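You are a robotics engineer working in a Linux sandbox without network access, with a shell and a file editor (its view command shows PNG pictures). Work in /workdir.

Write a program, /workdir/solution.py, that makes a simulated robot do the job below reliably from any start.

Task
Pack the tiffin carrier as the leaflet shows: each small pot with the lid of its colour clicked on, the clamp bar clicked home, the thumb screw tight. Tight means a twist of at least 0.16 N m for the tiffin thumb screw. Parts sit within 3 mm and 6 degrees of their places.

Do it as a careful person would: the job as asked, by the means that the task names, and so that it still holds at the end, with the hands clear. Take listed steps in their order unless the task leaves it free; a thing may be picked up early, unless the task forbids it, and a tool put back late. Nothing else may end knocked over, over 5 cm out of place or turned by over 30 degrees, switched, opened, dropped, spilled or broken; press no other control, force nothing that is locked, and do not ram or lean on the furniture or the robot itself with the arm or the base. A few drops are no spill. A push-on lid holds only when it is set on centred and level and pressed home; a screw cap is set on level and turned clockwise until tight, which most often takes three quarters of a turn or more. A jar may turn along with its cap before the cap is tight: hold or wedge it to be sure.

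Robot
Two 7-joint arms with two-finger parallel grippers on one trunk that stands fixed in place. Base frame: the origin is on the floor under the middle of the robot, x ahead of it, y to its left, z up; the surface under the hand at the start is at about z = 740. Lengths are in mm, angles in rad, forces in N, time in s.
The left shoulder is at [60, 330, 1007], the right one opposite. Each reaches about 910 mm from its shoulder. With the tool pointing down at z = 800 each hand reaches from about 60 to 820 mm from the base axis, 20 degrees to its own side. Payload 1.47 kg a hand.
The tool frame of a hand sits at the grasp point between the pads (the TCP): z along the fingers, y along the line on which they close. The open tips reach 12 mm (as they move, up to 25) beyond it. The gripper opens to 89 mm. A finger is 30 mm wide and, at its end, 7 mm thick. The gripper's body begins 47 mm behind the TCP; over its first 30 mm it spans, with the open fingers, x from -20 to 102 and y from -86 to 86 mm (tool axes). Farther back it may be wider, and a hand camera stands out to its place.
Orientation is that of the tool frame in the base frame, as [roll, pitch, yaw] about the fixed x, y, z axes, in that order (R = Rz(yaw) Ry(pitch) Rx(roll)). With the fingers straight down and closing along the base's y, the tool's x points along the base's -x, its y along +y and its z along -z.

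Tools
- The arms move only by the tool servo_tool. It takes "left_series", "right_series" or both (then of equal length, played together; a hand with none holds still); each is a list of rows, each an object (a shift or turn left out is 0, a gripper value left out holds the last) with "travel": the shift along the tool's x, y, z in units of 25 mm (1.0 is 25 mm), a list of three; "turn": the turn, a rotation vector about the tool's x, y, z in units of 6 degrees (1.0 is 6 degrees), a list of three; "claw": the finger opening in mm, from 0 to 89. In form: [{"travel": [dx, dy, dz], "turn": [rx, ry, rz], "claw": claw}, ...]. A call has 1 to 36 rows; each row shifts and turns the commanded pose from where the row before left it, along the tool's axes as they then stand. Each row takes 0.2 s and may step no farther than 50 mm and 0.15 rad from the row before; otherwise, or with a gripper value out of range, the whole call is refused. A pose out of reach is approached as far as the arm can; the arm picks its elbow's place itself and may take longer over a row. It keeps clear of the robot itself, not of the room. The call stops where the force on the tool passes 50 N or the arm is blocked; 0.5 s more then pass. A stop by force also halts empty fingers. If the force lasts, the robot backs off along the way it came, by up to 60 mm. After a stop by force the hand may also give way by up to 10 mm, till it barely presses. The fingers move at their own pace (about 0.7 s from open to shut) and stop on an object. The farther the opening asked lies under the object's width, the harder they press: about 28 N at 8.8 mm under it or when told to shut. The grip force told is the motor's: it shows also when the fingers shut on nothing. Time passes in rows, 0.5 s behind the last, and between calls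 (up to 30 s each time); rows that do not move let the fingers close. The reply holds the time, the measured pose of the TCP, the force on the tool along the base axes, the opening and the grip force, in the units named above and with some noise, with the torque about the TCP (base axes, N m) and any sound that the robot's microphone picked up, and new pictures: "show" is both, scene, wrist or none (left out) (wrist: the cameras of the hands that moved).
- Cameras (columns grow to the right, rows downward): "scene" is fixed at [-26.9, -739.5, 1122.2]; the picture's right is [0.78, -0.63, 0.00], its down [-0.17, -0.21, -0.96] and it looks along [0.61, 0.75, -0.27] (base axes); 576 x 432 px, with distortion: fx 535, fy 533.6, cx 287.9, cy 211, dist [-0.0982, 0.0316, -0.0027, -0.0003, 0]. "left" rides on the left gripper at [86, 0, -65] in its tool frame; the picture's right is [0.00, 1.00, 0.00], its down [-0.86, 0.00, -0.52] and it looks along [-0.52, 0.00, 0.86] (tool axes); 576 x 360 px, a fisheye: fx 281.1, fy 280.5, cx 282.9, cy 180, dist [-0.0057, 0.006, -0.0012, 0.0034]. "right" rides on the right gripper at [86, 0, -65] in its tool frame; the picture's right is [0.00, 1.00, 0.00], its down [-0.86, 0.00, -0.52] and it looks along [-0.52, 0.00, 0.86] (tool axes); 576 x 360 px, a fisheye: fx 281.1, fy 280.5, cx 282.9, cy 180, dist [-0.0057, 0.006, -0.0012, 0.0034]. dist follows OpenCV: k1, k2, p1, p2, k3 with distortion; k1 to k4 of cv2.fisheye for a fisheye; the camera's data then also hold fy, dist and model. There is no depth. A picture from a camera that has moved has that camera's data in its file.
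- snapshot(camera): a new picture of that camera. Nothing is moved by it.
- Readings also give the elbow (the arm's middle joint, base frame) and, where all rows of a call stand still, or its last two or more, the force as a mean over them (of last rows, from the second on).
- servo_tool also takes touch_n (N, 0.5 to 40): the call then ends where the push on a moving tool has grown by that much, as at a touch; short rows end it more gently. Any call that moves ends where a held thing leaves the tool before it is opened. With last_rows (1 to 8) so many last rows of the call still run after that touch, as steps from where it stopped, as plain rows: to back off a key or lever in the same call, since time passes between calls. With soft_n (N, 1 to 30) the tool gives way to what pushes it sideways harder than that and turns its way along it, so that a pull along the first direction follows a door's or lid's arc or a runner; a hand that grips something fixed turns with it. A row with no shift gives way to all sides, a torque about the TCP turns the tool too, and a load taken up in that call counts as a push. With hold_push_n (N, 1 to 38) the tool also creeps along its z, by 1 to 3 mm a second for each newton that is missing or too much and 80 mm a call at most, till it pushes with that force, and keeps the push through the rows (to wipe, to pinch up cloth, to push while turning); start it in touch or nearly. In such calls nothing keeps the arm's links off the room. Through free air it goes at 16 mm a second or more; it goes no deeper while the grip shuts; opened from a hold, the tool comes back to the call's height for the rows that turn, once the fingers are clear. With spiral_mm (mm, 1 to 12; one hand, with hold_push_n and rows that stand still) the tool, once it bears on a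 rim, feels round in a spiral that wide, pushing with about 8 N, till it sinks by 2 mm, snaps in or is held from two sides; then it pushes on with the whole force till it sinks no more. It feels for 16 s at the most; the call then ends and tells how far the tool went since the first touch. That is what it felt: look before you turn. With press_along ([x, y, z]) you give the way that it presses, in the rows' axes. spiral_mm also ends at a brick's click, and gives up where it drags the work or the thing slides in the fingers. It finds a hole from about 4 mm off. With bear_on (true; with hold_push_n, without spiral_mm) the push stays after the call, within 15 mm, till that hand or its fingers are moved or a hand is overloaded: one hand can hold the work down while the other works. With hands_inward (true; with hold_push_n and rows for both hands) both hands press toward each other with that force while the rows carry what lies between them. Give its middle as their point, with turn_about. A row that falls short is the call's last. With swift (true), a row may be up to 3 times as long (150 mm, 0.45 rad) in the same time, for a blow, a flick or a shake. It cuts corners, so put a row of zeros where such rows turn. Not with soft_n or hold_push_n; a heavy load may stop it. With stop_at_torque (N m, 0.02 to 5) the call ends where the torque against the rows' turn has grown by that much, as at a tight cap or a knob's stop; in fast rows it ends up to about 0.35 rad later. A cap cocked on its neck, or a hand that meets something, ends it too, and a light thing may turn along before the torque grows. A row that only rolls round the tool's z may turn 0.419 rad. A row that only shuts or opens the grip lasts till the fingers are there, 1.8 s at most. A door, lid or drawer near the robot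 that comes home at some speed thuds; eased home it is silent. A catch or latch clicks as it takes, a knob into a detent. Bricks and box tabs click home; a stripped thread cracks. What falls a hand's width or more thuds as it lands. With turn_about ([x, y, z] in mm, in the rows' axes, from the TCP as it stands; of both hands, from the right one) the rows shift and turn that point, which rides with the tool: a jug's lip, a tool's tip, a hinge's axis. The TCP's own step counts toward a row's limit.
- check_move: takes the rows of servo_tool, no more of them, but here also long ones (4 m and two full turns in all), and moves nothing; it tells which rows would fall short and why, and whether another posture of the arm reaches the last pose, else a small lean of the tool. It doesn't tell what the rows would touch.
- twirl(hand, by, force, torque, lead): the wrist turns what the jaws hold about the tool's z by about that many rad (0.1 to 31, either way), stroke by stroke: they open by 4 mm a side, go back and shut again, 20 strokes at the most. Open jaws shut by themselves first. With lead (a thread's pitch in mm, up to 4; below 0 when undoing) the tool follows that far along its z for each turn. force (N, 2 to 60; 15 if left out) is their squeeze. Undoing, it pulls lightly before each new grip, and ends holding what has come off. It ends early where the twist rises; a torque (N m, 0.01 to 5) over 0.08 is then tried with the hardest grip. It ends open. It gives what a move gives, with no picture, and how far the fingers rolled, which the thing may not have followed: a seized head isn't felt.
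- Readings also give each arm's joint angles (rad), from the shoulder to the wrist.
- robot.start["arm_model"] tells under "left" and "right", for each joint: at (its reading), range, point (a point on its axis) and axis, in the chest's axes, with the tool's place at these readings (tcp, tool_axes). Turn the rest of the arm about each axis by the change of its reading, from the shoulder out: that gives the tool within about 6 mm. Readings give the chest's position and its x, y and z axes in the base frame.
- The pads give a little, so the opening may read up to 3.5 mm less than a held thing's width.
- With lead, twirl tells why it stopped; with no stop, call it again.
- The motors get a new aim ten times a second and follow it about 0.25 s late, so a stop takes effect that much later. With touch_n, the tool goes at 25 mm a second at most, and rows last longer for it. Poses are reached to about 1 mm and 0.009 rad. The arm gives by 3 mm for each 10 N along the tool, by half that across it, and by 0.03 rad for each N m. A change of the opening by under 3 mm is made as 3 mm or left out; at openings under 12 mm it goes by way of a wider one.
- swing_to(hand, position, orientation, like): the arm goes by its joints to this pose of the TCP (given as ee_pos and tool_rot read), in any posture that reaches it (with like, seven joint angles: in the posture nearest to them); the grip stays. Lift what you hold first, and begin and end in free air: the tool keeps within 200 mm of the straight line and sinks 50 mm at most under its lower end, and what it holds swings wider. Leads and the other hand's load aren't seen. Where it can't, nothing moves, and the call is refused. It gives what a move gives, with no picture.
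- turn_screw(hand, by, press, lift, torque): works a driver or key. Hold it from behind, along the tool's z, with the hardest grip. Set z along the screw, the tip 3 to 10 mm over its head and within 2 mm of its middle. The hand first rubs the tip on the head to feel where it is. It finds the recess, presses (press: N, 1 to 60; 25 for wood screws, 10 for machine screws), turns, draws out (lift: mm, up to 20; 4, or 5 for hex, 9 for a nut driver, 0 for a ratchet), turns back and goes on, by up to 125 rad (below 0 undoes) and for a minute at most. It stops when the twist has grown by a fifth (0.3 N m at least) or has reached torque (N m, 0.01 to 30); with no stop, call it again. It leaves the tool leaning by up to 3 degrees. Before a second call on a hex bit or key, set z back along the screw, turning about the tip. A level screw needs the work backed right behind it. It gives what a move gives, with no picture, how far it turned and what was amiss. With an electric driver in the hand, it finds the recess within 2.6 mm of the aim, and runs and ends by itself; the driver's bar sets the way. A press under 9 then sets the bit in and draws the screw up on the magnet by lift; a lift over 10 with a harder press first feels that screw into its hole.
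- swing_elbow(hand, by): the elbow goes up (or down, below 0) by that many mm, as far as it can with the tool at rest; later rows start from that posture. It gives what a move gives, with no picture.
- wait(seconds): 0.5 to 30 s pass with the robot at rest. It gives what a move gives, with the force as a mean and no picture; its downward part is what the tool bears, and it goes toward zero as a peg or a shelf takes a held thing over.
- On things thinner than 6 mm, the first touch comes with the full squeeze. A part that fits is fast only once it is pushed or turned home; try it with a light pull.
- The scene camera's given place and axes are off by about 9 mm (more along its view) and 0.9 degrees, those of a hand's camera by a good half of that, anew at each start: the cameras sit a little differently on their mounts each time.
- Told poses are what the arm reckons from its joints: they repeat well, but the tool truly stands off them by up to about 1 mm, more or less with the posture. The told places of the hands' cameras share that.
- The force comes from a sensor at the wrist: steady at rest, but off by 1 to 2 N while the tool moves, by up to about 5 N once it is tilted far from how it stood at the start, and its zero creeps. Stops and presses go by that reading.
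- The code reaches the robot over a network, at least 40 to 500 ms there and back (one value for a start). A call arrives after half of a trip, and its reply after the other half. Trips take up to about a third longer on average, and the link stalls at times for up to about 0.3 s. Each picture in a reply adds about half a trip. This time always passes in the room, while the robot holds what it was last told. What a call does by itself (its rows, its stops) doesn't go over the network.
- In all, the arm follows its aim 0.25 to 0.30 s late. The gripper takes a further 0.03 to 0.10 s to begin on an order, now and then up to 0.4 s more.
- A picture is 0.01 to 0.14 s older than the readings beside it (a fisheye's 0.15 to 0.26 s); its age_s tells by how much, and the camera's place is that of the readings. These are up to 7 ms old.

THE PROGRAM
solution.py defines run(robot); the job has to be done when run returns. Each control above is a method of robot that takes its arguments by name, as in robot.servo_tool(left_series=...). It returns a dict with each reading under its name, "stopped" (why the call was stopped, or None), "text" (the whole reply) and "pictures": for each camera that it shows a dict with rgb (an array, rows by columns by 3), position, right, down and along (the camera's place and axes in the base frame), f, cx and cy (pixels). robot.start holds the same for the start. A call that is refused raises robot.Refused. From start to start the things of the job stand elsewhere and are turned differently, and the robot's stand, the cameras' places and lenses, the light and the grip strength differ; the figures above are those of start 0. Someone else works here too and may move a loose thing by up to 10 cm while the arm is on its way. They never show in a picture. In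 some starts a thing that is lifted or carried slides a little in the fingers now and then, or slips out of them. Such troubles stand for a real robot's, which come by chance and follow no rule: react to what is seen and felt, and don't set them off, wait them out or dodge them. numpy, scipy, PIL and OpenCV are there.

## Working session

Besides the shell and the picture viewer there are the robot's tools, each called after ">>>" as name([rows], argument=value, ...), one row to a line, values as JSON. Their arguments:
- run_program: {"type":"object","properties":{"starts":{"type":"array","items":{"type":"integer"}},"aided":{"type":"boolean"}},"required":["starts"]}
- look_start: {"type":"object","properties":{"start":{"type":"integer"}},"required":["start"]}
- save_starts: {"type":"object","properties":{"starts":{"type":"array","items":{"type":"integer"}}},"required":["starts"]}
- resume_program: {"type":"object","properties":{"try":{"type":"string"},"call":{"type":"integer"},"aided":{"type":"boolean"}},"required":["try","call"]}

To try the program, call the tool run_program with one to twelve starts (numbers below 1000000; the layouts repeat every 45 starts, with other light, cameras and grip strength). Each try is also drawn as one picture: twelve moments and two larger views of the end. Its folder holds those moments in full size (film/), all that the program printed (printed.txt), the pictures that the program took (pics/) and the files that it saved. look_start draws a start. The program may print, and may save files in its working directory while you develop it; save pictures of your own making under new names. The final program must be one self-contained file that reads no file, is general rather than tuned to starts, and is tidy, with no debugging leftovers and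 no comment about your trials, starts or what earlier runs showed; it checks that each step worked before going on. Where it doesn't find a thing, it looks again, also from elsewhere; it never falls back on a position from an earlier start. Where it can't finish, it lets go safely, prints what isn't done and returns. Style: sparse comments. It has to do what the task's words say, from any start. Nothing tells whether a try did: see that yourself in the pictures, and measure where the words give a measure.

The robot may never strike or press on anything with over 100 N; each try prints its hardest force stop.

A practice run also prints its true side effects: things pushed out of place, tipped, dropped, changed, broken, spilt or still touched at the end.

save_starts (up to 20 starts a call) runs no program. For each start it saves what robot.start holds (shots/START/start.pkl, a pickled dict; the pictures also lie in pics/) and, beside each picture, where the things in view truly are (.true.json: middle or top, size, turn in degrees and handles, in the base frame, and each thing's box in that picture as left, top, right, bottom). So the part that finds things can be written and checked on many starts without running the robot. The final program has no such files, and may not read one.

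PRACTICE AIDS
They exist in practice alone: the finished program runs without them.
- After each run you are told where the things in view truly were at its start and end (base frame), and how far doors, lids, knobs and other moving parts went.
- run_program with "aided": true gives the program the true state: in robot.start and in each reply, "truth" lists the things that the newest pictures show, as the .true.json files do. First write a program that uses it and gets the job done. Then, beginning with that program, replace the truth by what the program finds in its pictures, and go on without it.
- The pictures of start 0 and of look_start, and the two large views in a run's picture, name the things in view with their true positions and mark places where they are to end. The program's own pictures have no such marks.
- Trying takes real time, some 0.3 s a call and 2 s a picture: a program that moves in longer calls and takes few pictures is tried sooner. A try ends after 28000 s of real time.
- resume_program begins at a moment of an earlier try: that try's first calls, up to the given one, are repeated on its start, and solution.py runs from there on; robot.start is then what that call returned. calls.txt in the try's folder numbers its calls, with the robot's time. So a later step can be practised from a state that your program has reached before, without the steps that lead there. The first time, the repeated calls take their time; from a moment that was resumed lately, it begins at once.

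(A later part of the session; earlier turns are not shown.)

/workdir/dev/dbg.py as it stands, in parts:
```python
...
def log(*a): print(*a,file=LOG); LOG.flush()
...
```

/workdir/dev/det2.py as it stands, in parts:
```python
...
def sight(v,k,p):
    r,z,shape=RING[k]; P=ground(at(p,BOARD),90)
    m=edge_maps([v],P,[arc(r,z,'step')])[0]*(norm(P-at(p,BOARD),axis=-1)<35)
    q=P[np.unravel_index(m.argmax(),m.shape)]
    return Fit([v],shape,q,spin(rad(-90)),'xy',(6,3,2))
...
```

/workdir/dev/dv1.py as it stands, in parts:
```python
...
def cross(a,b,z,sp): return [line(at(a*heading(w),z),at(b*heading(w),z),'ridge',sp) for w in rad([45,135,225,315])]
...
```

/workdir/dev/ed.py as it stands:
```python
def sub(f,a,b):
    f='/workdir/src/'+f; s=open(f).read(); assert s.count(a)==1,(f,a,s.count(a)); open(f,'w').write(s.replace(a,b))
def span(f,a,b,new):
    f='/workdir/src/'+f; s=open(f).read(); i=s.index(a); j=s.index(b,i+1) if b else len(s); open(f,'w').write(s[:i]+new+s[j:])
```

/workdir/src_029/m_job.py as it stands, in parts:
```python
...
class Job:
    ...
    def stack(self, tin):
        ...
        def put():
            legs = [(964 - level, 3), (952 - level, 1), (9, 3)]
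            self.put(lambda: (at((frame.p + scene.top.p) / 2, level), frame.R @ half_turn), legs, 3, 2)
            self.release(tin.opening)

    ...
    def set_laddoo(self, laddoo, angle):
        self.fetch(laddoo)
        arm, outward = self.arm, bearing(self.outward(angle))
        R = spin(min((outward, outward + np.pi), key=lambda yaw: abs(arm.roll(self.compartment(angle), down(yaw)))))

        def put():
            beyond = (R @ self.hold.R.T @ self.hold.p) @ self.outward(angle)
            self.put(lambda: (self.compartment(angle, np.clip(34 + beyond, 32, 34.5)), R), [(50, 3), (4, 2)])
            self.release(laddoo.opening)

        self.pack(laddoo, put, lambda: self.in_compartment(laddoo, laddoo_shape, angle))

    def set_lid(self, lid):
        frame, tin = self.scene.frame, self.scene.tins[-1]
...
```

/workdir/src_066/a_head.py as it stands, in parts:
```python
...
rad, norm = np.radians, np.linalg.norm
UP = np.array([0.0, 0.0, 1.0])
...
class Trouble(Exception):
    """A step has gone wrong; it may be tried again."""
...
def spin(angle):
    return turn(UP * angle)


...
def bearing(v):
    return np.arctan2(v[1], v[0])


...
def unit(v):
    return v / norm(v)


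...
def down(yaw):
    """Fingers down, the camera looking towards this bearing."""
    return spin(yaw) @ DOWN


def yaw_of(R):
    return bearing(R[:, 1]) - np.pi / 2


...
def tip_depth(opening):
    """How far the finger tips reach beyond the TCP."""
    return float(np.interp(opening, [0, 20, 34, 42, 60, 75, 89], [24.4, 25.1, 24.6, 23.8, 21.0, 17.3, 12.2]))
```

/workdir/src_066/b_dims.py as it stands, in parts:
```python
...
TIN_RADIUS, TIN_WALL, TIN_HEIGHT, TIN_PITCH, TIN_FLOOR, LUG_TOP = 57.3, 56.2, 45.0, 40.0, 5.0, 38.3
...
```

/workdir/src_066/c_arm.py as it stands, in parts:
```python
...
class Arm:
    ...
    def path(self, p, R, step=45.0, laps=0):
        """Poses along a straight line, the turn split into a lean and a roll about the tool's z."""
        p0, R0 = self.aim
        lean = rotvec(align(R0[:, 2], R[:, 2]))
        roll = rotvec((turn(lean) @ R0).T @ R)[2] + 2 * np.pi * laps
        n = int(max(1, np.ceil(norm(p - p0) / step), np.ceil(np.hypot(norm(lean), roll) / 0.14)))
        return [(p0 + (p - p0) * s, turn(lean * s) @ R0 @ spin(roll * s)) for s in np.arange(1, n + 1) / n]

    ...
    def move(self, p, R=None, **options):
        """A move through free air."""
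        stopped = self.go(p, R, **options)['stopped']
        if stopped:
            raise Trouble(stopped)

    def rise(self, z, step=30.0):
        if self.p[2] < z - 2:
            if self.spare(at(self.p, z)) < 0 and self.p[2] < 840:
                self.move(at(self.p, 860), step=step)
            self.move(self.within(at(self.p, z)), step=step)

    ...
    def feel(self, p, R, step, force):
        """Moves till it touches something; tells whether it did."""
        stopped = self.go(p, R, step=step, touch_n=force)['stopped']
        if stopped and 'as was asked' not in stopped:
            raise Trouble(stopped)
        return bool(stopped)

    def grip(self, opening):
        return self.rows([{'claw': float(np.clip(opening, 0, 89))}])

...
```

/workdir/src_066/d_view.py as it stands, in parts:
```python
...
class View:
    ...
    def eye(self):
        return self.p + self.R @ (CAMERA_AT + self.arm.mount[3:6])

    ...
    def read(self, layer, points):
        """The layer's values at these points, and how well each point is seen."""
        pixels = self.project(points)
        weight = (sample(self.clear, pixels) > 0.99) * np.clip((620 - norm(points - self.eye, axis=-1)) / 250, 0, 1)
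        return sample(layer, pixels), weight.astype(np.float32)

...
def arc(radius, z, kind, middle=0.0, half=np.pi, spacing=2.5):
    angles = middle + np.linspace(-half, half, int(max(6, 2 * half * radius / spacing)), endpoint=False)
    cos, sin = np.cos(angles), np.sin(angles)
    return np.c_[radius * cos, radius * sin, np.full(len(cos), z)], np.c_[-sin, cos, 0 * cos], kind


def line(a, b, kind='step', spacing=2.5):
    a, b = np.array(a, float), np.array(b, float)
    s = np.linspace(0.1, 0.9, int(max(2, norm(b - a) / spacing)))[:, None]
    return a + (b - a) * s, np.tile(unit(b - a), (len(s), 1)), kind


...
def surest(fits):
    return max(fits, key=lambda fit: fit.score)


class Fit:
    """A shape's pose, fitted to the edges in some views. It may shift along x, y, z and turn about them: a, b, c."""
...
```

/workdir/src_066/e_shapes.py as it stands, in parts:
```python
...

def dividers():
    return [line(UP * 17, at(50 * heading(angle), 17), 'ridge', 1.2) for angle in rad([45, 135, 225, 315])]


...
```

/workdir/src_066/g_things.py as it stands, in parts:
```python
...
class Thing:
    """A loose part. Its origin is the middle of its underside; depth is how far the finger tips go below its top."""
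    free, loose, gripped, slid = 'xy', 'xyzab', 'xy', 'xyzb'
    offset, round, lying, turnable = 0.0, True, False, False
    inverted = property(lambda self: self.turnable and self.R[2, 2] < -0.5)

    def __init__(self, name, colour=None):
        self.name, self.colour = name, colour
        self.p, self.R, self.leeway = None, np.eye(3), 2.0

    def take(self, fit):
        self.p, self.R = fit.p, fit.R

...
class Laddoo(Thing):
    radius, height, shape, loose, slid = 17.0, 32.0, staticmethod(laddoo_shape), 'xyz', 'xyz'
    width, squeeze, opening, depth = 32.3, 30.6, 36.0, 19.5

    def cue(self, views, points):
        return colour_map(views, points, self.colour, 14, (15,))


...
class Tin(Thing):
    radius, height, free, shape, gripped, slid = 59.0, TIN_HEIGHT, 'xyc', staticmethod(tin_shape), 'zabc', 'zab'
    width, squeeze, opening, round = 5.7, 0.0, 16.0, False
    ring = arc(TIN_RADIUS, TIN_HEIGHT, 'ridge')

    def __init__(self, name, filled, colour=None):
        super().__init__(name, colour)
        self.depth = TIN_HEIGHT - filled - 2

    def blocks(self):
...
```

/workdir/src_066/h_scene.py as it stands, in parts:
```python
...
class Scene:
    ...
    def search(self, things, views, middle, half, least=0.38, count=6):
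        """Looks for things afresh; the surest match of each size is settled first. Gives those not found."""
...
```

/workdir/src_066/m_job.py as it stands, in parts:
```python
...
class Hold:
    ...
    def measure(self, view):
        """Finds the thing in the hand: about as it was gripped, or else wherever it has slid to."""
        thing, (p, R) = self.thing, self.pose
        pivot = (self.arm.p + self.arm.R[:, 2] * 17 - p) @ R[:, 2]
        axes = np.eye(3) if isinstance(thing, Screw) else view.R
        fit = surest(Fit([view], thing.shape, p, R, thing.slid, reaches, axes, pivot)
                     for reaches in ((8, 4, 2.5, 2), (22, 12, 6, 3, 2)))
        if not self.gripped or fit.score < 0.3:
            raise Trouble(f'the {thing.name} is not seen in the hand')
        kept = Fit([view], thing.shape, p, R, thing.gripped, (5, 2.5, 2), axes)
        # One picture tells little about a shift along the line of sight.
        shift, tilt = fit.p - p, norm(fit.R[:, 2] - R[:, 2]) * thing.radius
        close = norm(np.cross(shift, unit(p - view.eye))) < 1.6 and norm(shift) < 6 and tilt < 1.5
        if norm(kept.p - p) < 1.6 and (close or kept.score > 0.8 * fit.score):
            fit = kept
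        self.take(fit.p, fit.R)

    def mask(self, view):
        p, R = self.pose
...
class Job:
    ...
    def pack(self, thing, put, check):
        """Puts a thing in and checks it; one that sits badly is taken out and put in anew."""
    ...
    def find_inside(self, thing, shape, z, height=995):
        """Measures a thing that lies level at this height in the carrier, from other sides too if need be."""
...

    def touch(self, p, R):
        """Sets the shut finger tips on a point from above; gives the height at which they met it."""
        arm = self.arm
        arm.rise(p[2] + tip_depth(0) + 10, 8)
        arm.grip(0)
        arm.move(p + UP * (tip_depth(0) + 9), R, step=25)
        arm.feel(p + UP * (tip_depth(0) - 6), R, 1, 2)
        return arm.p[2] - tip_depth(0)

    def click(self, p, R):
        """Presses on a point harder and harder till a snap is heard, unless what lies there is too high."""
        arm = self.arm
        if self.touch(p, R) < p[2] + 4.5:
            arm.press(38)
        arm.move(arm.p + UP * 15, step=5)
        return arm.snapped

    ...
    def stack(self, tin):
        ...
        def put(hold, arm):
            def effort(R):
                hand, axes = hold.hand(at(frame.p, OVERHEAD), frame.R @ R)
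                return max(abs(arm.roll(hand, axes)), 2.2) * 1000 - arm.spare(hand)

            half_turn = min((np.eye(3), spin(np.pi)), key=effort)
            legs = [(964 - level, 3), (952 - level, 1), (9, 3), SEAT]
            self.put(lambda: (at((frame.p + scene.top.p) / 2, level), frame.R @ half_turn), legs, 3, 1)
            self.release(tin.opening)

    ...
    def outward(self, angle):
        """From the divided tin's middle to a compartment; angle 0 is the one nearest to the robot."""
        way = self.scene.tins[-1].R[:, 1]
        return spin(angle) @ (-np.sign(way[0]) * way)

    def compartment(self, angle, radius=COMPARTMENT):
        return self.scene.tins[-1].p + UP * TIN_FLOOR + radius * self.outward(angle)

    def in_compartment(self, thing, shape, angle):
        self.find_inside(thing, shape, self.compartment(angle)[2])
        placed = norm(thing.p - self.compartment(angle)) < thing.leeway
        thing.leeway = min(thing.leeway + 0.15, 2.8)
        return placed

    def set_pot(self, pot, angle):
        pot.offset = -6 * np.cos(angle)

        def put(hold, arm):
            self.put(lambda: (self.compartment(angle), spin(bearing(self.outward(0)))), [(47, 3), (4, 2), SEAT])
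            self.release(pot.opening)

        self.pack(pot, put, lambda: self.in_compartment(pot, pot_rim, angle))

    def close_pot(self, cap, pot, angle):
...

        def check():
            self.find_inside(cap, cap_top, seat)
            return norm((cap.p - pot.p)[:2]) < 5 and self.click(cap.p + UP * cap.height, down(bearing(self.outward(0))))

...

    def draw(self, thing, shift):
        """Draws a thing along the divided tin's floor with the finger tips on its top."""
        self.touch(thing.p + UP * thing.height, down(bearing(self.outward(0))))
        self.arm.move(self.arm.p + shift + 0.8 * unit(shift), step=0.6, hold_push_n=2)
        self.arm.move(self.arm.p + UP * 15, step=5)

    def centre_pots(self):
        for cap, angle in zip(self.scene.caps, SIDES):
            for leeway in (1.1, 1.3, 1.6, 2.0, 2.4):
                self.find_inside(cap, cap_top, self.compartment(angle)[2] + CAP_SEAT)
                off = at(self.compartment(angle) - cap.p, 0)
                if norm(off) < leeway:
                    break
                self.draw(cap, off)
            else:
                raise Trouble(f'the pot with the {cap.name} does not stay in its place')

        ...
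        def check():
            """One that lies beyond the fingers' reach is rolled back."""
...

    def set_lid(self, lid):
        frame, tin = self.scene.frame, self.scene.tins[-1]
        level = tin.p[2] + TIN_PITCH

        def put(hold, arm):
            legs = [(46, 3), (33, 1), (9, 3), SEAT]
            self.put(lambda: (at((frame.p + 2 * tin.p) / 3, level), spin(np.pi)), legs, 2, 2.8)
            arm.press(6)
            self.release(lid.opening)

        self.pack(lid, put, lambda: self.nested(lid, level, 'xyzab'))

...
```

```bash
cd /workdir && python3 - <<'E'
import sys; sys.path.insert(0,'dev')
from ed import *
sub('e_shapes.py','''def dividers():''','''def tin_close_up(eye):
    """Both edges of the beaded rim, and the nearer lugs as boxes."""
    points, tangents, kind = arc(57.2, 44.2, 'step', spacing=4)
    out = np.cross(tangents, eye - points)
    curves = [(points + way * 1.3 * out / norm(out, axis=1, keepdims=True), tangents, kind) for way in (-1, 1)]
    root, tip = np.sign(eye[0]) * np.array([59, 71.3])
    for middle in (-10.8, 10.8):
        near, far = middle + np.sign(eye[1] - middle) * np.array([1.4, -1.4])
        curves += [line([root, y, z], [tip, y, z], spacing=1) for y, z in ((far, 38), (near, 38), (near, 26.6))]
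        curves.append(line([tip, near, 38], [tip, near, 26.6], spacing=2))
    return curves


def dividers():''')
span('m_job.py','''        fit = surest(Fit([view], thing.shape, p, R, thing.slid''','''        self.take(fit.p, fit.R)

    def mask''','''        shape = tin_rim if isinstance(thing, Tin) else thing.shape
        fit = surest(Fit([view], shape, p, R, thing.slid, reaches, axes, pivot)
                     for reaches in ((8, 4, 2.5, 2), (22, 12, 6, 3, 2)))
        if not self.gripped or fit.score < 0.3:
            raise Trouble(f'the {thing.name} is not seen in the hand')
        if isinstance(thing, Tin):
            fit = surest(Fit([view], tin_close_up, fit.p, fit.R @ spin(yaw), thing.gripped, (4, 2.5, 2), axes, pivot)
                         for yaw in rad(np.arange(-6, 7, 2)))
        else:
            kept = Fit([view], shape, p, R, thing.gripped, (5, 2.5, 2), axes)
            # One picture tells little about a shift along the line of sight.
            shift, tilt = fit.p - p, norm(fit.R[:, 2] - R[:, 2]) * thing.radius
            close = norm(np.cross(shift, unit(p - view.eye))) < 1.6 and norm(shift) < 6 and tilt < 1.5
            if norm(kept.p - p) < 1.6 and (close or kept.score > 0.8 * fit.score):
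                fit = kept
''')
sub('g_things.py',"staticmethod(tin_shape), 'zabc', 'zab'","staticmethod(tin_shape), 'xzabc', 'zab'")
sub('m_job.py',"frame.R @ half_turn), legs, 3, 1)","frame.R @ half_turn), legs, 3, 2)")
E
cat dev/ed.py; sed -n 50,82p src/m_job.py; awk 'length>120' src/*.py
cat > dev/th6.py <<'E'
from th4 import *
sc=[]
for d,v in zip(D,V):
    s=d['s']; y0=d['before'] if d['before'] is not None else np.round(d['y']/15)*15
    R=spin(yaw_of(s['R'])+rad(y0)); c=s['p']+s['R']@[0,np.sign(d['c'][1])*TIN_WALL,d['c'][2]]; p=c-UP*21.7
    pivot=(s['p']+s['R'][:,2]*17-p)@R[:,2]
    f=surest(Fit([v], tin_rim, p, R, 'zab', reaches, v.R, pivot) for reaches in ((8, 4, 2.5, 2), (22, 12, 6, 3, 2)))
    g=Fit([v], tin_close_up, f.p, f.R, 'xzabc', (4,2.5,2), v.R, pivot)
    sc.append((f.score,g.score))
print(np.percentile(sc,[0,1,5,50],axis=0))
E
timeout 300 python3 dev/th6.py; grep -h "left the\|leaves\|slipped\|not seen in the hand" runs/0[4-6]*/log.txt runs/0[4-6]*/printed.txt 2>/dev/null | cut -c1-110 | sed 's/[0-9.]\+/N/g' | sort | uniq -c | sort -rn | head -30
```

```text
def sub(f,a,b):
    f='/workdir/src/'+f; s=open(f).read(); assert s.count(a)==1,(f,a,s.count(a)); open(f,'w').write(s.replace(a,b))
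def span(f,a,b,new):
    f='/workdir/src/'+f; s=open(f).read(); i=s.index(a); j=s.index(b,i+1) if b else len(s); open(f,'w').write(s[:i]+new+s[j:])
    def regrips(self):
        """Grasps for taking the thing the same way again: where it was let go, and where it is now."""
        thing, (p, R) = self.thing, self.last_pose
        poses = (p, R), (thing.p, spin(bearing((R if thing.round else thing.R)[:, 0])))
        return [Grasp(*self.hand(*pose), thing.opening, thing.width) for pose in poses]

    def outline(self):
        """Points on the thing and the hand, in the tool frame."""
        return np.vstack([self.p + self.thing.hull() @ self.R.T, hand_points(round(self.width))])

    def height_over(self, level, R):
        """How high the hand has to be for the thing and the fingers to clear a level."""
        return max(level - (self.outline() @ R[2]).min(), CRUISE - 5)

    def measure(self, view):
        """Finds the thing in the hand: about as it was gripped, or else wherever it has slid to."""
        thing, (p, R) = self.thing, self.pose
        pivot = (self.arm.p + self.arm.R[:, 2] * 17 - p) @ R[:, 2]
        axes = np.eye(3) if isinstance(thing, Screw) else view.R
        shape = tin_rim if isinstance(thing, Tin) else thing.shape
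        fit = surest(Fit([view], shape, p, R, thing.slid, reaches, axes, pivot)
                     for reaches in ((8, 4, 2.5, 2), (22, 12, 6, 3, 2)))
        if not self.gripped or fit.score < 0.3:
            raise Trouble(f'the {thing.name} is not seen in the hand')
        if isinstance(thing, Tin):
            fit = surest(Fit([view], tin_close_up, fit.p, fit.R @ spin(yaw), thing.gripped, (4, 2.5, 2), axes, pivot)
                         for yaw in rad(np.arange(-6, 7, 2)))
        else:
            kept = Fit([view], shape, p, R, thing.gripped, (5, 2.5, 2), axes)
            # One picture tells little about a shift along the line of sight.
            shift, tilt = fit.p - p, norm(fit.R[:, 2] - R[:, 2]) * thing.radius
            close = norm(np.cross(shift, unit(p - view.eye))) < 1.6 and norm(shift) < 6 and tilt < 1.5
            if norm(kept.p - p) < 1.6 and (close or kept.score > 0.8 * fit.score):
[[0.37 0.33]
 [0.41 0.37]
 [0.45 0.44]
 [0.62 0.75]]
     20   !! TROUBLE N stopped in row N (right hand): the held thing left the tool; the commanded pose is now the me
     18   !! TROUBLE N stopped in row N (left hand): the held thing left the tool; the commanded pose is now the meas
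     17 Trouble: stopped in row N (left hand): the held thing left the tool; the commanded pose is now the measured on
     15 Trouble: stopped in row N (right hand): the held thing left the tool; the commanded pose is now the measured o
     12   !! TROUBLE N stopped in row N (left hand): the held thing left the tool; the commanded pose is now the mea
      6   !! TROUBLE N stopped in row N (right hand): the held thing left the tool; the commanded pose is now the m
      4 Trouble: stopped in row N (right hand): the held thing left the tool; the commanded pose is now the measured 
      2   !! TROUBLE N the chutney pot is not seen in the hand
      2   !! TROUBLE N stopped in row N (left hand): the held thing left the tool; the commanded pose is now the me
      1 Trouble: the first laddoo is not seen in the hand
      1 Trouble: the divided tin is not seen in the hand
      1 Trouble: the chutney pot is not seen in the hand
      1 Trouble: stopped in row N (left hand): the held thing left the tool; the commanded pose is now the measured o
      1   cN r servo nN {'touch_n': N} p [N -N N ] yaw -N lean N F [-N  N -N] TN w N N 
      1   cN r servo nN {'touch_n': N} p [ N -N  N] yaw -N lean N F [-N -N  N] T-N w N 
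      1   cN r servo nN  p [N N N] yaw -N lean N F [ N -N  N] TN w N N qN -N EN,-N
      1   cN r servo nN  p [N N N ] yaw -N lean N F [-N  N  N] TN w N N qN -N EN,-N
      1   cN r servo nN  p [N -N N] yaw N lean N F [N  N N] TN w N N qN N EN,-N,N 
      1   cN r servo nN  p [N -N N] yaw -N lean N F [-N -N  N] TN w N N qN -N EN,-N
      1   cN r servo nN  p [N -N N] yaw -N lean N F [ N  N -N] T-N w N N qN N EN,-N
      1   cN r servo nN  p [N -N  N] yaw -N lean N F [-N  N -N] T-N w N N qN N EN,-N
      1   cN r servo nN  p [N  N N] yaw -N lean N F [-N -N -N] TN w N N qN N EN,-N,N
      1   cN r servo nN  p [N  N N] yaw -N lean N F [-N -N -N] TN w N N qN -N EN,-N,
      1   cN r servo nN  p [ N -N  N] yaw N lean N F [-N  N -N] T-N w N N qN N EN,-N
      1   cN r servo nN  p [ N -N  N] yaw -N lean N F [-N  N  N ] T-N w N N qN N EN,-
      1   cN r servo nN  p [ N -N  N ] yaw -N lean N F [-N  N  N] T-N w N N qN -N EN,-N
      1   cN r servo nN  p [ N   -N N] yaw N lean N F [ N  N -N] TN w N N qN N EN,-N
      1   cN l servo nN  p [N N N] yaw N lean N F [N N N] T-N w N N qN -N EN,N,N
      1   cN l servo nN  p [N N N] yaw N lean N F [-N  -N  N] TN w N N qN -N EN,N,N
      1   cN l servo nN  p [N N N] yaw N lean N F [ N -N -N] TN w N N qN -N EN,N,N
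```

```bash
cd /workdir && cat > dev/slips.py <<'E'
import glob,re
for f in sorted(glob.glob('runs/0[3-6]*/log.txt')):
    L=open(f).read().split('\n'); thing=None; fr=None
    for i,l in enumerate(L):
        if l.startswith('    lifted'): thing=l[11:36]
        if '!! TROUBLE' in l and 'left the tool' in l:
            c=[x for x in L[max(0,i-4):i] if ' servo ' in x]
            print(f[5:17],thing,'|',re.search(r'p \[.*?\]',c[-1])[0] if c else '')
E
python3 dev/slips.py; grep -n "frame" runs/066_start41/log.txt | head -3; cat dev/mk.py; cat dev/exp.py
```

```text
031_start4/l None | p [ 585.9 -255.1  910.9]
032_start15/ None | p [296.4 366.1 831.3]
032_start15/ None | p [295.8 366.1 840.3]
032_start4/l None | p [ 597.4  297.4 1013.6]
034_start11/ None | p [311.1 182.9 801. ]
034_start9/l None | p [337.6 241.7 831.2]
036_start17/ None | p [ 388.2  -57.2 1009.8]
036_start18/ None | p [ 357.6 -269.9 1008.4]
039_start49/ None | p [597.8 298.  835.4]
039_start60/ None | p [559.4 374.6 948.8]
039_start61/ None | p [239.1  16.8 794.7]
043_start48/ None | p [264.6 439.1 831.1]
043_start55/ None | p [497.3  73.9 928.3]
045_start56/ None | p [358.5 128.2 811.7]
049_start22/ None | p [551.7 155.3 945.5]
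049_start65/ None | p [380.9 125.9 899. ]
049_start69/ None | p [580.6 274.9 830.1]
050_start100 None | p [591.9 216.2 949. ]
050_start100 None | p [ 473.5  149.1 1043.3]
050_start100 None | p [ 434.7 -265.5  997.6]
050_start100 None | p [378.8 -89.9 880.3]
050_start100 None | p [415.8 -81.4 793.8]
050_start105 None | p [ 293.9  365.4 1021.4]
050_start90/ None | p [ 634.2 -123.5  814.3]
050_start98/ None | p [ 395.   125.1 1032.8]
051_start98/ None | p [374.8 113.3 939.7]
051_start98/ None | p [317.9 565.9 826.8]
052_start105 None | p [590.9 166.7 830.1]
053_start106 None | p [239.5  16.9 814.9]
053_start108 None | p [590.4 216.8 830. ]
053_start108 None | p [590.3 216.3 840.2]
053_start108 None | p [ 464.   -60.5 1028.8]
053_start109 None | p [511.5 -88.  814.7]
053_start113 None | p [566.6 419.2 918.6]
054_start110 chutney pot lid by [-0.1  | p [ 457.4 -164.1  788.4]
054_start115 rice tin by [-0.2 -0.  24 | p [ 494.6  248.1 1041.9]
054_start115 second laddoo by [-0.2  0 | p [556.9 -62.7 814.9]
060_start154 dal tin by [-48.1 -82.    | p [372.2 495.9 846.6]
063_start163 chutney pot by [11.7  0.1 | p [ 341.1 -218.4  846. ]
066_start41/ pickle pot by [-0.5 -0.5  | p [421.6 -11.2 997. ]
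1:STEP 0 the frame found
25:    take frame [449.7  -6.  752. ] err [-0.3  4.   0. ] dyaw 0.0 tilt 0/0 sc 0.95 n 465
82:    take frame [449.7 -10.3 752. ] err [-0.3 -0.3  0. ] dyaw -0.1 tilt 0/0 sc 0.90 n 954
import sys,glob,pickle,base64,py_compile
# usage: mk.py final | mk.py [last] [run step]
src=''.join(open(f).read() for f in sorted(glob.glob('/workdir/src/*.py')))
a=sys.argv[1:]
if a!=['final']:
    res=None
    if len(a)>1:
        st=pickle.load(open(glob.glob(f'/workdir/runs/{a[1]}*')[0]+'/states.pkl','rb'))[int(a[2])]
        res=base64.b64encode(pickle.dumps(st)).decode(); print('resume at call',st[1])
    src+=f'\nRESUME={res!r}\nLAST={a[0] if a else 99}\n'+open('/workdir/dev/dbg.py').read()
import os
if os.environ.get('EXP'): src+=open('/workdir/dev/exp.py').read()
open('/workdir/solution.py','w').write(src); py_compile.compile('/workdir/solution.py',doraise=True)

def flip(job,t):
    if job.scene.frame.p[1]<0: return
    for _ in range(4):
        if job.take(t) : break
        job.set_aside()
    h=job.hold; h.p,h.R=t.overturned(h.p,h.R)
    h.measure=lambda v:None
    job.turn_over(); log('    turned',job.hold is not h, job.hold.p, job.hold.R[:,2])
    job.set_aside(); log('    flipped',t.name,err(t))
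    if t is not job.scene.bar or job.scene.frame.p[1]>150: t.p=t.p+[12,-9,0]
_steps0=_steps
def _steps(job):
    s=job.scene; L=_steps0(job)
    k=int(job.left.p[0]*10)%2
    return L[:5]+[Step('flip '+t.name,lambda t:flip(job,t),(t,)) for t in (s.bar,s.caps[k],s.pots[1-k])]+L[5:]
```

```bash
cd /workdir && python3 - <<'E'
import sys; sys.path.insert(0,'dev')
from ed import *
span('m_job.py','''    def in_compartment(self''','''    def set_pot''','''    def in_compartment(self, thing, shape, angle):
        """Whether a thing is in its place; one that lies where the fingers find no room is drawn back."""
        for _ in range(5):
            self.find_inside(thing, shape, self.compartment(angle)[2])
            off = self.compartment(angle) - thing.p
            if not 4.2 < norm(off) < 16:
                break
            self.draw(thing, thing.lag * off)
        thing.leeway = min(thing.leeway + 0.15, 2.8)
        return norm(off) < thing.leeway

''')
span('m_job.py','''        def check():
            """One that lies beyond''','''    def set_lid''','''        self.pack(laddoo, put, lambda: self.in_compartment(laddoo, laddoo_shape, angle))

''')
sub('g_things.py',"self.p, self.R, self.leeway = None, np.eye(3), 2.0","self.p, self.R, self.leeway = None, np.eye(3), 1.85")
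E
grep -n "leeway" src/*.py; grep -n "STEP 8" -A60 runs/066_start41/log.txt | cut -c1-200 | sed -n 1,75p
```

```text
src/g_things.py:17:        self.p, self.R, self.leeway = None, np.eye(3), 1.85
src/m_job.py:496:        thing.leeway = min(thing.leeway + 0.15, 2.8)
src/m_job.py:497:        return norm(off) < thing.leeway
src/m_job.py:529:            for leeway in (1.1, 1.3, 1.6, 2.0, 2.4):
src/m_job.py:532:                if norm(off) < leeway:
631:STEP 8 the pickle pot in its compartment
632-  c311 l servo n3  p [ 409.2   -9.5 1074.6] yaw 180 lean 1 F [ 0.   0.1 -0.3] T0.01 w 70.3 0.0 q7 0.8 E106,288,1298  
633-  c312 l swing n0 {'position': [310, 390, 1090], 'orientation': [3.141592653589793, 0, 0], 'like': [-0.2, -0.5, 0.0, 2.15, 0.0, 1.5, 0.0]} p [ 310.7  389.2 1090.8] yaw -180 lean 0 F [0. 0. 0.] T0.
634-     grasp pickle pot [ 331.1 -212.9  791.1] yaw -170 lean 0 True 34.0 room 22.9
635-  c313 r servo n5  p [ 330.5 -212.6 1009.7] yaw -170 lean 0 F [-0.1  0.2  0. ] T0.00 w 46.5 0.1 q7 0.0 E-84,-312,1267  
636-  c314 r servo n1 {'show': 'wrist'} p [ 330.6 -213.1 1009.9] yaw -170 lean 0 F [-0.2  0.3 -0.3] T0.00 w 46.5 0.0 q7 0.0 E-85,-312,1267  
637-  shot 78
638-    take pickle pot [ 325.  -214.8  752. ] err [-0.  -0.8  0. ] dyaw 0.0 tilt 0/0 sc 0.50 n 123
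639-     grasp pickle pot [ 330.9 -213.7  791.1] yaw -170 lean 0 True 34.0 room 22.9
640-  c315 r servo n3  p [ 330.1 -213.5  886.3] yaw -170 lean 0 F [-0.1  0.4 -0.3] T0.01 w 46.5 0.2 q7 0.0 E-50,-311,1283  
641-  c316 r servo n1 {'show': 'wrist'} p [ 330.5 -213.6  885.8] yaw -170 lean 0 F [-0.3  0.2 -0.1] T0.01 w 46.5 0.0 q7 0.0 E-50,-311,1283  
642-  shot 79
643-    take pickle pot [ 324.7 -214.2  752. ] err [-0.3 -0.2  0. ] dyaw 0.0 tilt 0/0 sc 0.71 n 246
644-     grasp pickle pot [ 330.6 -213.2  791.1] yaw -170 lean 0 True 34.0 room 22.9
645-  c317 r servo n2  p [ 330.7 -213.4  828.9] yaw -170 lean 0 F [-0.5  0.  -0.5] T0.02 w 46.5 0.0 q7 0.0 E-4,-308,1297  
646-  c318 r servo n1 {'show': 'wrist'} p [ 330.4 -213.6  829. ] yaw -170 lean 0 F [-0.3  0.1 -0.2] T0.01 w 46.5 0.0 q7 0.0 E-6,-308,1296  
647-  shot 80
648-    take pickle pot [ 324.8 -214.2  752. ] err [-0.2 -0.2  0. ] dyaw 0.0 tilt 0/0 sc 0.79 n 246
649-     grasp pickle pot [ 330.7 -213.2  791.1] yaw -170 lean 0 True 34.0 room 22.9
650-  c319 r servo n3 {'touch_n': 8} p [ 330.2 -213.5  815.5] yaw -170 lean 0 F [-0.1  0.2 -0.3] T0.00 w 46.5 0.0 q7 0.1 E9,-307,1299  
651-  c320 r servo n9 {'touch_n': 5} p [ 330.9 -213.1  790.5] yaw -170 lean 0 F [-0.3  0.2 -0.5] T0.01 w 46.5 0.1 q7 0.1 E38,-305,1302  
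652-  c321 r servo n1  p [ 330.9 -213.2  790.6] yaw -170 lean 0 F [-0.2 -0.1 -0.2] T0.01 w 33.6 17.9 q7 0.1 E38,-305,1302  
653-  c322 r servo n5  p [ 330.4 -213.6  845.8] yaw -170 lean 0 F [ 0.   0.  -0.3] T0.00 w 33.6 18.4 q7 0.0 E-23,-306,1292  
654-    lifted pickle pot by [-0.5 -0.5 55.2] inward [0. 0.]
655-  c323 r servo n7  p [ 329.4 -214.1 1027.9] yaw -170 lean 0 F [-0.2  0.  -0.6] T0.01 w 33.6 18.3 q7 0.0 E-85,-313,1266  
656-  c324 r servo n8  p [ 421.8  -11.  1027.9] yaw -179 lean 0 F [-0.4  0.1 -0.5] T0.00 w 33.2 18.9 q7 0.7 E103,-294,1300  
657-  c325 r servo n1 {'show': 'wrist'} p [ 421.9  -11.6 1027.9] yaw -179 lean 0 F [-0.3  0.1 -0.6] T0.00 w 33.2 18.9 q7 0.7 E103,-294,1300  
658-  shot 81
659-      fit xyzb 8 sc 0.86 n 78 dp [-0.5  0.4  4.2] dr [ 0.  -0.8 -0. ]
660-      fit xyzb 22 sc 0.86 n 78 dp [-0.5  0.4  4.2] dr [ 0.  -0.8 -0. ]
661-      fit xy 5 sc 0.36 n 74 dp [ 2.6  0.4 -0. ] dr [0. 0. 0.]
662-    hold pickle pot [-6.7  0.3 42.8] ax [0.8 0.1] [415.3 -12.  985.1] err [-0.6 -1.   0.1] dyaw 0.0 tilt 1/0
663-    carrier True divided tin [448.3 -11.  878.3] err [-0.7  0.   0.8] dyaw -0.0 tilt 0/0
664-  c326 r servo n19 {'touch_n': 3.5} p [421.6 -11.2 997. ] yaw -180 lean 1 F [-0.2  0.2 -0.2] T0.00 w 28.7 0.0 q7 0.7 E106,-295,1299 stopped in row 11 (right hand): the held thing left the tool; th
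665-  !! TROUBLE 326 stopped in row 11 (right hand): the held thing left the tool; the commanded pose is now the measured
666-  c327 r servo n2  p [ 421.1  -11.2 1010. ] yaw -180 lean 1 F [-0.3  0.  -0.4] T0.02 w 28.7 0.1 q7 0.7 E103,-295,1299  
667:STEP 8 the pickle pot in its compartment
668-  c328 r servo n1  p [409.3  -9.3 995.1] yaw -180 lean 0 F [-0.1  0.2 -0.4] T0.01 w 69.6 0.1 q7 0.7 E99,-293,1300  
669-  c329 r servo n1 {'show': 'wrist'} p [409.3  -9.4 995.1] yaw -180 lean 0 F [-0.2  0.2 -0.6] T0.01 w 69.6 0.0 q7 0.7 E99,-293,1300  
670-  shot 82
671-    carrier True divided tin [448.2 -10.6 878.3] err [-0.8  0.4  0.8] dyaw 0.0 tilt 0/0
672-    take pickle pot [412.7  -0.9 883.3] err [-0.3 -0.9  0.3] dyaw 0.0 tilt 0/0 sc 0.61 n 84
673-    compartment False [-2.5  9.7  0. ] [412.7  -0.9 883.3] err [-0.3 -0.9  0.3] dyaw 0.0 tilt 0/0
674-  c330 r servo n1  p [ 409.5   -9.7 1010.5] yaw -180 lean 0 F [-0.3  0.1 -0.4] T0.01 w 69.6 0.1 q7 0.7 E95,-294,1300  
675-  c331 r servo n1  p [ 421.   -11.4 1009.5] yaw -180 lean 1 F [-0.4  0.1 -0.4] T0.01 w 38.5 0.2 q7 0.7 E103,-295,1300  
676-  c332 r servo n3 {'touch_n': 8} p [ 422.1  -11.4 1021.3] yaw -180 lean 1 F [-0.3  0.3 -0.4] T0.01 w 38.8 0.1 q7 0.7 E102,-294,1300  
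677-  c333 r servo n9 {'touch_n': 5} p [422.1 -11.4 996.5] yaw -180 lean 1 F [-0.3  0.3 -0.4] T0.00 w 38.5 0.0 q7 0.7 E106,-295,1299  
678-  c334 r servo n1  p [422.1 -11.4 996.5] yaw -180 lean 1 F [-0.3  0.2 -0.5] T0.01 w 28.3 0.1 q7 0.7 E106,-295,1299  
679-  c335 r servo n1  p [422.1 -11.4 996.5] yaw -180 lean 1 F [-0.3  0.1 -0.4] T0.00 w 38.5 0.2 q7 0.7 E106,-295,1299  
680-  c336 r servo n1  p [ 421.8  -11.6 1009.6] yaw -180 lean 1 F [-0.2  0.  -0.5] T0.00 w 38.8 0.1 q7 0.7 E103,-295,1299  
681-  c337 r servo n1  p [ 418.8   -0.5 1010.3] yaw -180 lean 1 F [-0.4  0.1 -0.4] T0.00 w 38.8 0.1 q7 0.8 E109,-294,1298  
682-  c338 r servo n12 {'touch_n': 8} p [419.   -0.6 949.9] yaw -180 lean 1 F [-0.2  0.1 -0.1] T0.02 w 38.5 0.0 q7 0.8 E125,-291,1294  
683-  c339 r servo n8 {'touch_n': 5} p [419.3   0.1 947.2] yaw -180 lean 1 F [-0.7  0.2  0.7] T0.01 w 38.8 0.1 q7 0.8 E126,-292,1295 stopped in row 4 (right hand): the force on the tool changed by as 
684-  !! TROUBLE 339 the pickle pot could not be gripped again
685-  c340 r servo n6  p [ 418.6   -0.6 1009.8] yaw -180 lean 1 F [-0.2  0.1 -0.2] T0.00 w 38.5 0.0 q7 0.8 E107,-293,1298  
686:STEP 8 the pickle pot in its compartment
687-  c341 r servo n1  p [408.8 -10.3 994.7] yaw 180 lean 0 F [-0.3  0.1 -0.3] T0.01 w 69.6 0.1 q7 0.7 E94,-295,1300  
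688-  c342 r servo n1 {'show': 'wrist'} p [408.8 -10.3 994.7] yaw 180 lean 0 F [-0.3  0.2 -0.4] T0.00 w 69.6 0.0 q7 0.7 E94,-295,1300  
689-  shot 83
690-    carrier True divided tin [448.6 -10.5 878.3] err [-0.4 -0.5  0.8] dyaw -0.0 tilt 0/0
691-    take pickle pot [413.2  -0.8 883.3] err [ 0.2 -0.8  0.3] dyaw 0.0 tilt 0/0 sc 0.65 n 84
692-    compartment False [-2.4  9.7  0. ] [413.2  -0.8 883.3] err [ 0.2 -0.8  0.3] dyaw 0.0 tilt 0/0
693-  c343 r servo n1  p [ 408.3  -10.7 1010.3] yaw 180 lean 0 F [-0.2 -0.1 -0.1] T0.01 w 69.6 0.1 q7 0.7 E92,-295,1301  
694-  c344 r servo n1  p [ 421.5  -11.  1009.4] yaw -180 lean 1 F [-0.3  0.  -0.3] T0.00 w 38.8 0.0 q7 0.7 E102,-294,1299  
695-  c345 r servo n3 {'touch_n': 8} p [ 421.1  -11.1 1021.2] yaw -180 lean 1 F [-0.3  0.  -0.4] T0.01 w 38.8 0.1 q7 0.7 E101,-294,1300  
696-  c346 r servo n9 {'touch_n': 5} p [421.7 -11.3 996.5] yaw -180 lean 1 F [-0.4  0.1 -0.3] T0.01 w 38.8 0.0 q7 0.7 E106,-294,1299  
697-  c347 r servo n1  p [421.7 -11.3 996.5] yaw -180 lean 1 F [-0.4  0.  -0.3] T0.01 w 28.7 0.0 q7 0.7 E106,-294,1299  
698-  c348 r servo n1  p [421.7 -11.3 996.4] yaw -180 lean 1 F [-0.4  0.  -0.3] T0.02 w 38.8 0.0 q7 0.7 E106,-294,1299  
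699-  c349 r servo n1  p [ 421.4  -11.3 1009.6] yaw -180 lean 1 F [-0.4  0.  -0.4] T0.01 w 38.8 0.0 q7 0.7 E103,-295,1299  
700-  c350 r servo n1  p [ 419.2   -0.6 1010.1] yaw -180 lean 1 F [-0.2  0.   0. ] T0.01 w 38.8 0.1 q7 0.8 E108,-292,1297  
701-  c351 r servo n12 {'touch_n': 8} p [418.9  -0.7 950.1] yaw -180 lean 1 F [-0.5  0.1 -0.1] T0.02 w 38.8 0.1 q7 0.8 E124,-292,1295  
702-  c352 r servo n8 {'touch_n': 5} p [418.6  -0.6 947.3] yaw -180 lean 1 F [-0.2 -0.4  1.6] T0.01 w 38.8 0.1 q7 0.8 E125,-292,1295 stopped in row 4 (right hand): the force on the tool changed by as 
703-  !! TROUBLE 352 the pickle pot could not be gripped again
704-  c353 r servo n6  p [ 418.9   -0.5 1009.1] yaw -180 lean 1 F [-0.6 -0.2 -0.5] T0.01 w 38.8 0.0 q7 0.8 E108,-292,1298  
705:STEP 8 the pickle pot in its compartment
```

```bash
cd /workdir && python3 - <<'E'
import sys; sys.path.insert(0,'dev')
from ed import *
span('m_job.py','''    def touch(self, p, R):''','''    def click''','''    def touch(self, p, R, opening=0):
        """Sets the finger tips on a point from above; gives the height at which they met it."""
        arm, depth = self.arm, tip_depth(opening)
        arm.rise(p[2] + depth + 10, 8)
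        arm.grip(opening)
        arm.move(p + UP * (depth + 9), R, step=25)
        arm.feel(p + UP * (depth - 6), R, 1, 2)
        return arm.p[2] - depth

''')
span('m_job.py','''    def draw(self''','''    def centre_pots''','''    def draw(self, thing, shift):
        """Draws a thing along the divided tin's floor with the finger tips on its top; on a rim they are spread."""
        top, R = thing.p + UP * thing.height, down(bearing(self.outward(0)))
        if isinstance(thing, Pot):
            self.touch(top + 3 * unit(shift), R, 12)
        else:
            self.touch(top, R)
        self.arm.move(self.arm.p + thing.lag * shift + 0.8 * unit(shift), step=0.6, hold_push_n=2)
        self.arm.move(self.arm.p + UP * 15, step=5)

''')
sub('m_job.py','self.draw(thing, thing.lag * off)','self.draw(thing, off)')
sub('g_things.py','offset, round, lying, turnable = 0.0, True, False, False','offset, lag, round, lying, turnable = 0.0, 1.0, True, False, False')
sub('g_things.py','width, squeeze, opening, depth = 32.3, 30.6, 36.0, 19.5','width, squeeze, opening, depth, lag = 32.3, 30.6, 36.0, 19.5, 1.6')
E
cat dev/dbg.py; EXP=1 python3 dev/mk.py 99 066_start41 8; ls runs/066_start41; head -5 runs/066_start41/calls.txt
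```

```text
# ======== dev wrapper
import pickle, base64, time, traceback
np.set_printoptions(precision=1, suppress=True, linewidth=220)
SHOTS=[]; TRUTH={}; LOG=open('log.txt','w'); NCALL=[0]
def log(*a): print(*a,file=LOG); LOG.flush()
def both(*a): print(*a); log(*a)
_call=Arm.call
def call(self,control,**args):
    r=_call(self,control,**args); NCALL[0]+=1
    seen=set()
    for t in r.get('truth') or []:
        if t['name'] not in seen: TRUTH[t['name']]=[]
        seen.add(t['name']); TRUTH[t['name']].append(t)
    n=len(args.get(self.side+'_series',[]))
    extra=[l[:110] for l in r['text'].split('\n') if not l.startswith(('left_','right_','chest','clock','stopped','stops so','picture')) and 'joints allow' not in l and l.strip()]
    log(f"  c{NCALL[0]} {self.side[0]} {control[:5]} n{n}",{k:v for k,v in args.items() if 'series' not in k and k!='hand'} or '','p',self.p,'yaw %.0f lean %.0f'%(np.degrees(wrap(yaw_of(self.R))),np.degrees(np.arccos(np.clip(-self.R[2,2],-1,1)))),'F',self.force,'T%.2f'%self.reading('torque')[2],'w',self.width,self.reading('grasp_force'),'q7 %.1f'%self.q[6],'E%d,%d,%d'%tuple(self.reading('elbow')),(r['stopped'] or '')[:90],extra or '')
    if control=='twirl': log('     TEXT',r['text'].split('right_elbow' if self.side=='right' else 'left_elbow')[-1].replace('\n',' | ')[-200:])
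    if args.get('show'):
        pic=dict(r['pictures'][self.side])
        SHOTS.append(dict(tag=f'c{NCALL[0]}',side=self.side,pic=pic,p=self.p,R=self.R,w=self.width,truth=r.get('truth'),mount=self.mount.copy(),wood=self.wood))
        log('  shot',len(SHOTS)-1)
    return r
Arm.call=call
NAME={'lid':'tiffin lid','clamp bar':'tiffin clamp bar','thumb screw':'tiffin thumb screw','frame':'tiffin frame','first laddoo':'laddoo','second laddoo':'laddoo'}
def err(t,p=None,R=None):
    p=t.p if p is None else p; R=t.R if R is None else R
    if p is None: return 'MISSING'
    c=p+R[:,2]*{Screw:-12,Bar:8,Frame:104}.get(type(t),t.height/2)
    tilt=np.degrees(np.arccos(np.clip(R[2,2],-1,1)))
    ts=TRUTH.get(NAME.get(t.name,t.name))
    if not ts: return f'{p} tilt {tilt:.0f}'
    x=min(ts,key=lambda x:norm((x['centre']-c)[:2]))
    dy=wrap(np.degrees(bearing(R[:,0]))-x['yaw'],180) if isinstance(t,(Tin,Bar,Frame)) else 0
    return f"{p} err {c-x['centre']} dyaw {dy:.1f} tilt {tilt:.0f}/{x['tilt']}"
def wrapm(cls,name,after):
    f=getattr(cls,name)
    def g(self,*a,**k):
        r=f(self,*a,**k); after(self,r,*a,**k); return r
    setattr(cls,name,g)
wrapm(Thing,'take',lambda s,r,fit:log('    take',s.name,err(s),'sc %.2f n %d'%(fit.score,fit.count)))
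wrapm(Hold,'measure',lambda s,r,v:log('    hold',s.thing.name,s.p,'ax',np.degrees(s.R[:2,2]),err(s.thing,*s.pose)))
wrapm(Job,'choose_grasp',lambda s,r,arm,t,f:log('     grasp',t.name,(g:=r[0]).p,'yaw %.0f lean %.0f'%(np.degrees(wrap(yaw_of(g.R))),np.degrees(np.arcsin(g.R[2,0]))),g.direct,g.width,'room %.1f'%r[1]))
wrapm(Scene,'still_there',lambda s,r,t,*v:r or log('    NOT THERE',t.name,err(t)))
wrapm(Scene,'search',lambda s,r,ts,*a,**k:log('    search',[t.name for t in ts] if len(ts)<3 else 'all','missing',[t.name for t in r]))
wrapm(Scene,'follow_carrier',lambda s,r,v:log('    carrier',r,s.top.name,err(s.top)))
wrapm(Job,'nested',lambda s,r,t,*a:log('    nested',r,LASTFIT[0],err(t)))
wrapm(Job,'in_compartment',lambda s,r,t,sh,a:log('    compartment',r,t.p-s.compartment(a),err(t)))
LASTFIT=[None]
wrapm(Job,'lift',lambda s,r:log('    lifted',s.hold.thing.name,'by',s.hold.pose[0]-s.hold.thing.p,'inward',s.scene.inward(s.hold.thing.p,s.hold.thing.radius+40)[:2]))
wrapm(Job,'touch',lambda s,r,p,R:log('    touch',p,'met %.1f'%r))
wrapm(Job,'find_inside',lambda s,r,t,*a:isinstance(t,Cap) and log('    capoff',t.name,(t.p-s.compartment(0 if 'pickle' in t.name else np.pi))[:2]))
wrapm(Job,'lower',lambda s,r,p,*a:log('    lower',r,'want',p,'got',s.hold.pose[0]))
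for nm in ('hunt','set_aside'):
    def mk(nm,f):
        def g(self,*a): both('  !!',nm,*[getattr(x,'name','') for x in a]); return f(self,*a)
        return g
    setattr(Job,nm,mk(nm,getattr(Job,nm)))
_init=Trouble.__init__
Trouble.__init__=lambda s,*a:(both('  !! TROUBLE',NCALL[0],str(a[0])[:100]),_init(s,*a))[1]
def dump(job):
    b=job.scene.board
    if b is not None: b.marks=[]
    return dict(scene={k:v for k,v in job.scene.__dict__.items()},arms=[(a.mount,a.wood) for a in job.arms],arm=job.arm and job.arm.side)
def plain(job):
    s=job.scene; allt=[s.frame]+s.tins+s.pots+s.caps+s.laddoos+[s.lid,s.bar,s.screw]
    return dict(things={t.name:(t.p,t.R) for t in allt},packed=[t.name for t in s.packed],board=(s.board.p,s.board.R),arms=[(a.mount,a.wood) for a in job.arms],arm=job.arm and job.arm.side)
def restore(job,d):
    s=job.scene; allt={t.name:t for t in [s.frame]+s.loose}
    for n,(p,R) in d['things'].items(): allt[n].p,allt[n].R=p,R
    for n in d['packed']: s.pack(allt[n])
    s.board=Fit([],board_shape,*d['board']); s.screw.holder=s.board.p+s.board.R@FIXTURES[0][:3]
    for a,(m,w) in zip(job.arms,d['arms']): a.mount,a.wood=m,w
    job.arm={'left':job.left,'right':job.right,None:None}[d['arm']]
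STATES={}
_steps=Job.steps
def steps(job):
    out=[]; L=_steps(job); first=0
    if RESUME:
        first,c,d=pickle.loads(base64.b64decode(RESUME)); restore(job,d); NCALL[0]=c
    for k,(words,f,args,vital) in enumerate(L):
        def g(*a,k=k,f=f,words=words):
            log('STEP',k,words); t=time.time()
            r=f(*a)
            STATES[k+1]=(k+1,NCALL[0],plain(job)); pickle.dump(STATES,open('states.pkl','wb'))
            if k==0:
                for a_ in job.arms: log('    mount',a_.mount*[573,573,573,10,10,10,1000]/10)
                for t_ in [job.scene.frame]+job.scene.loose: log('    found',t_.name,err(t_))
            log('DONE',k,'call',NCALL[0],'%.0fs'%(time.time()-t),err(a[0]) if a else '')
            return r
        if first<=k<LAST: out.append(Step(words,g,args,vital))
    return out
Job.steps=steps
_run=run
def run(robot):
    t=time.time()
    try: _run(robot)
    except Exception: both(traceback.format_exc()[-900:])
    both('steps done',max(STATES,default=0),'calls',NCALL[0],'shots',len(SHOTS),'%.0fs'%(time.time()-t))
    for s in SHOTS: s['pic']={k:v for k,v in s['pic'].items()}
    pickle.dump(SHOTS,open('shots.pkl','wb'))

_fit=Fit.__init__
def fit_init(self,views,shape,p,R=None,free='xy',reaches=(8,4,2.5,2),axes=np.eye(3),pivot=0.0):
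    _fit(self,views,shape,p,R,free,reaches,axes,pivot)
    if 'zab' in free: LASTFIT[0]=(self.p,np.degrees(self.R[:2,2]),round(self.score,2))
    if axes is not None and not np.allclose(axes,np.eye(3)):
        log('      fit',free,reaches[0],'sc %.2f n %d'%(self.score,self.count),'dp',axes.T@(self.p-p),'dr',np.degrees(axes.T@rotvec(self.R@R.T)))
Fit.__init__=fit_init
resume at call 310
calls.txt
film
film.png
log.txt
pics
printed.txt
shots.pkl
solution.py
states.pkl
1 0.8 s servo_tool
2 4.2 s swing_to
3 7.3 s swing_to
4 10.3 s servo_tool
5 11.1 s servo_tool
```

```bash
cd /workdir && sed -i "s/wrapm(Job,'touch',lambda s,r,p,R:/wrapm(Job,'touch',lambda s,r,p,R,*a:/" dev/dbg.py && EXP=1 python3 dev/mk.py 12 066_start41 8
```

```text
resume at call 310
```

>>> resume_program(try="066_start41", call=310, aided=true)

```text
start 41: the program ran to its end; ended at 1113 s after 267 calls; force stops 0; side effects: none; picture: runs/067_start41/film.png
truly, at the start (base frame, mm): rice tin middle [510.0, 140.0, 774.0], turned 175.0 degrees; dal tin middle [485.0, 340.0, 774.0], turned -90.0 degrees; egg curry tin middle [319.0, 369.0, 774.0], turned -19.0 degrees; divided tin middle [309.0, 174.0, 774.0], turned 138.0 degrees; chutney pot middle [205.0, -53.0, 757.0], turned -94.0 degrees; laddoo middle [322.0, -88.0, 768.0], turned 23.0 degrees; pickle pot middle [325.0, -214.0, 764.0], turned 20.0 degrees; laddoo middle [406.0, -432.0, 768.0], turned -153.0 degrees; tiffin lid middle [563.0, -185.0, 765.0], turned 60.0 degrees; chutney pot lid middle [320.0, 16.0, 758.0], turned -110.0 degrees; pickle pot lid middle [316.0, -370.0, 758.0], turned 56.0 degrees; tiffin clamp bar middle [485.0, -355.0, 770.0], turned -90.0 degrees; tiffin thumb screw middle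 [384.0, -309.0, 767.0], turned 117.0 degrees; tiffin frame middle [450.0, -10.0, 856.0], turned -90.0 degrees; tiffin parts board middle [400.0, -10.0, 757.0], turned -90.0 degrees; tiffin leaflet middle [782.0, 55.0, 873.0], turned -86.0 degrees
truly, at the end (base frame, mm): rice tin middle [449.0, -11.0, 780.0], turned 89.0 degrees; dal tin middle [449.0, -11.0, 820.0], turned -91.0 degrees; egg curry tin middle [449.0, -11.0, 860.0], turned -89.0 degrees; divided tin middle [449.0, -11.0, 900.0], turned 90.0 degrees; chutney pot middle [205.0, -53.0, 757.0], turned -94.0 degrees; laddoo middle [322.0, -88.0, 768.0], turned 23.0 degrees; pickle pot middle [449.0, -46.0, 900.0], turned 33.0 degrees; laddoo middle [406.0, -432.0, 768.0], turned -153.0 degrees; tiffin lid middle [563.0, -185.0, 765.0], turned 60.0 degrees; chutney pot lid middle [320.0, 16.0, 758.0], turned -110.0 degrees; pickle pot lid middle [316.0, -370.0, 758.0], turned 56.0 degrees; tiffin clamp bar middle [485.0, -355.0, 770.0], turned -90.0 degrees; tiffin thumb screw middle [386.0, -307.0, 767.0], turned 52.0 degrees
  !! TROUBLE 329 stopped in row 8 (right hand): the held thing left the tool; the commanded pose is now the measured 
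Trouble: stopped in row 8 (right hand): the held thing left the tool; the commanded pose is now the measured one
  !! TROUBLE 336 the pickle pot is not seen in the carrier
Trouble: the pickle pot is not seen in the carrier
  !! hunt pickle pot
  !! TROUBLE 375 the pickle pot is not found
Trouble: the pickle pot is not found
  !! hunt pickle pot
  !! TROUBLE 415 the pickle pot is not found
Trouble: the pickle pot is not found
  !! hunt pickle pot
  !! TROUBLE 455 the pickle pot is not found
Trouble: the pickle pot is not found
  !! hunt pickle pot
  !! TROUBLE 495 the pickle pot is not found
Trouble: the pickle pot is not found
  !! hunt pickle pot
  !! TROUBLE 535 the pickle pot is not found
Trouble: the pickle pot is not found
  !! hunt pickle pot
  !! TROUBLE 575 the pickle pot is not found
Trouble: the pickle pot is not found
Not done: the pickle pot in its compartment; the chutney pot in its compartment; the pickle pot lid clicked on; the chutney pot lid clicked on
steps done 0 calls 577 shots 115 419s
```

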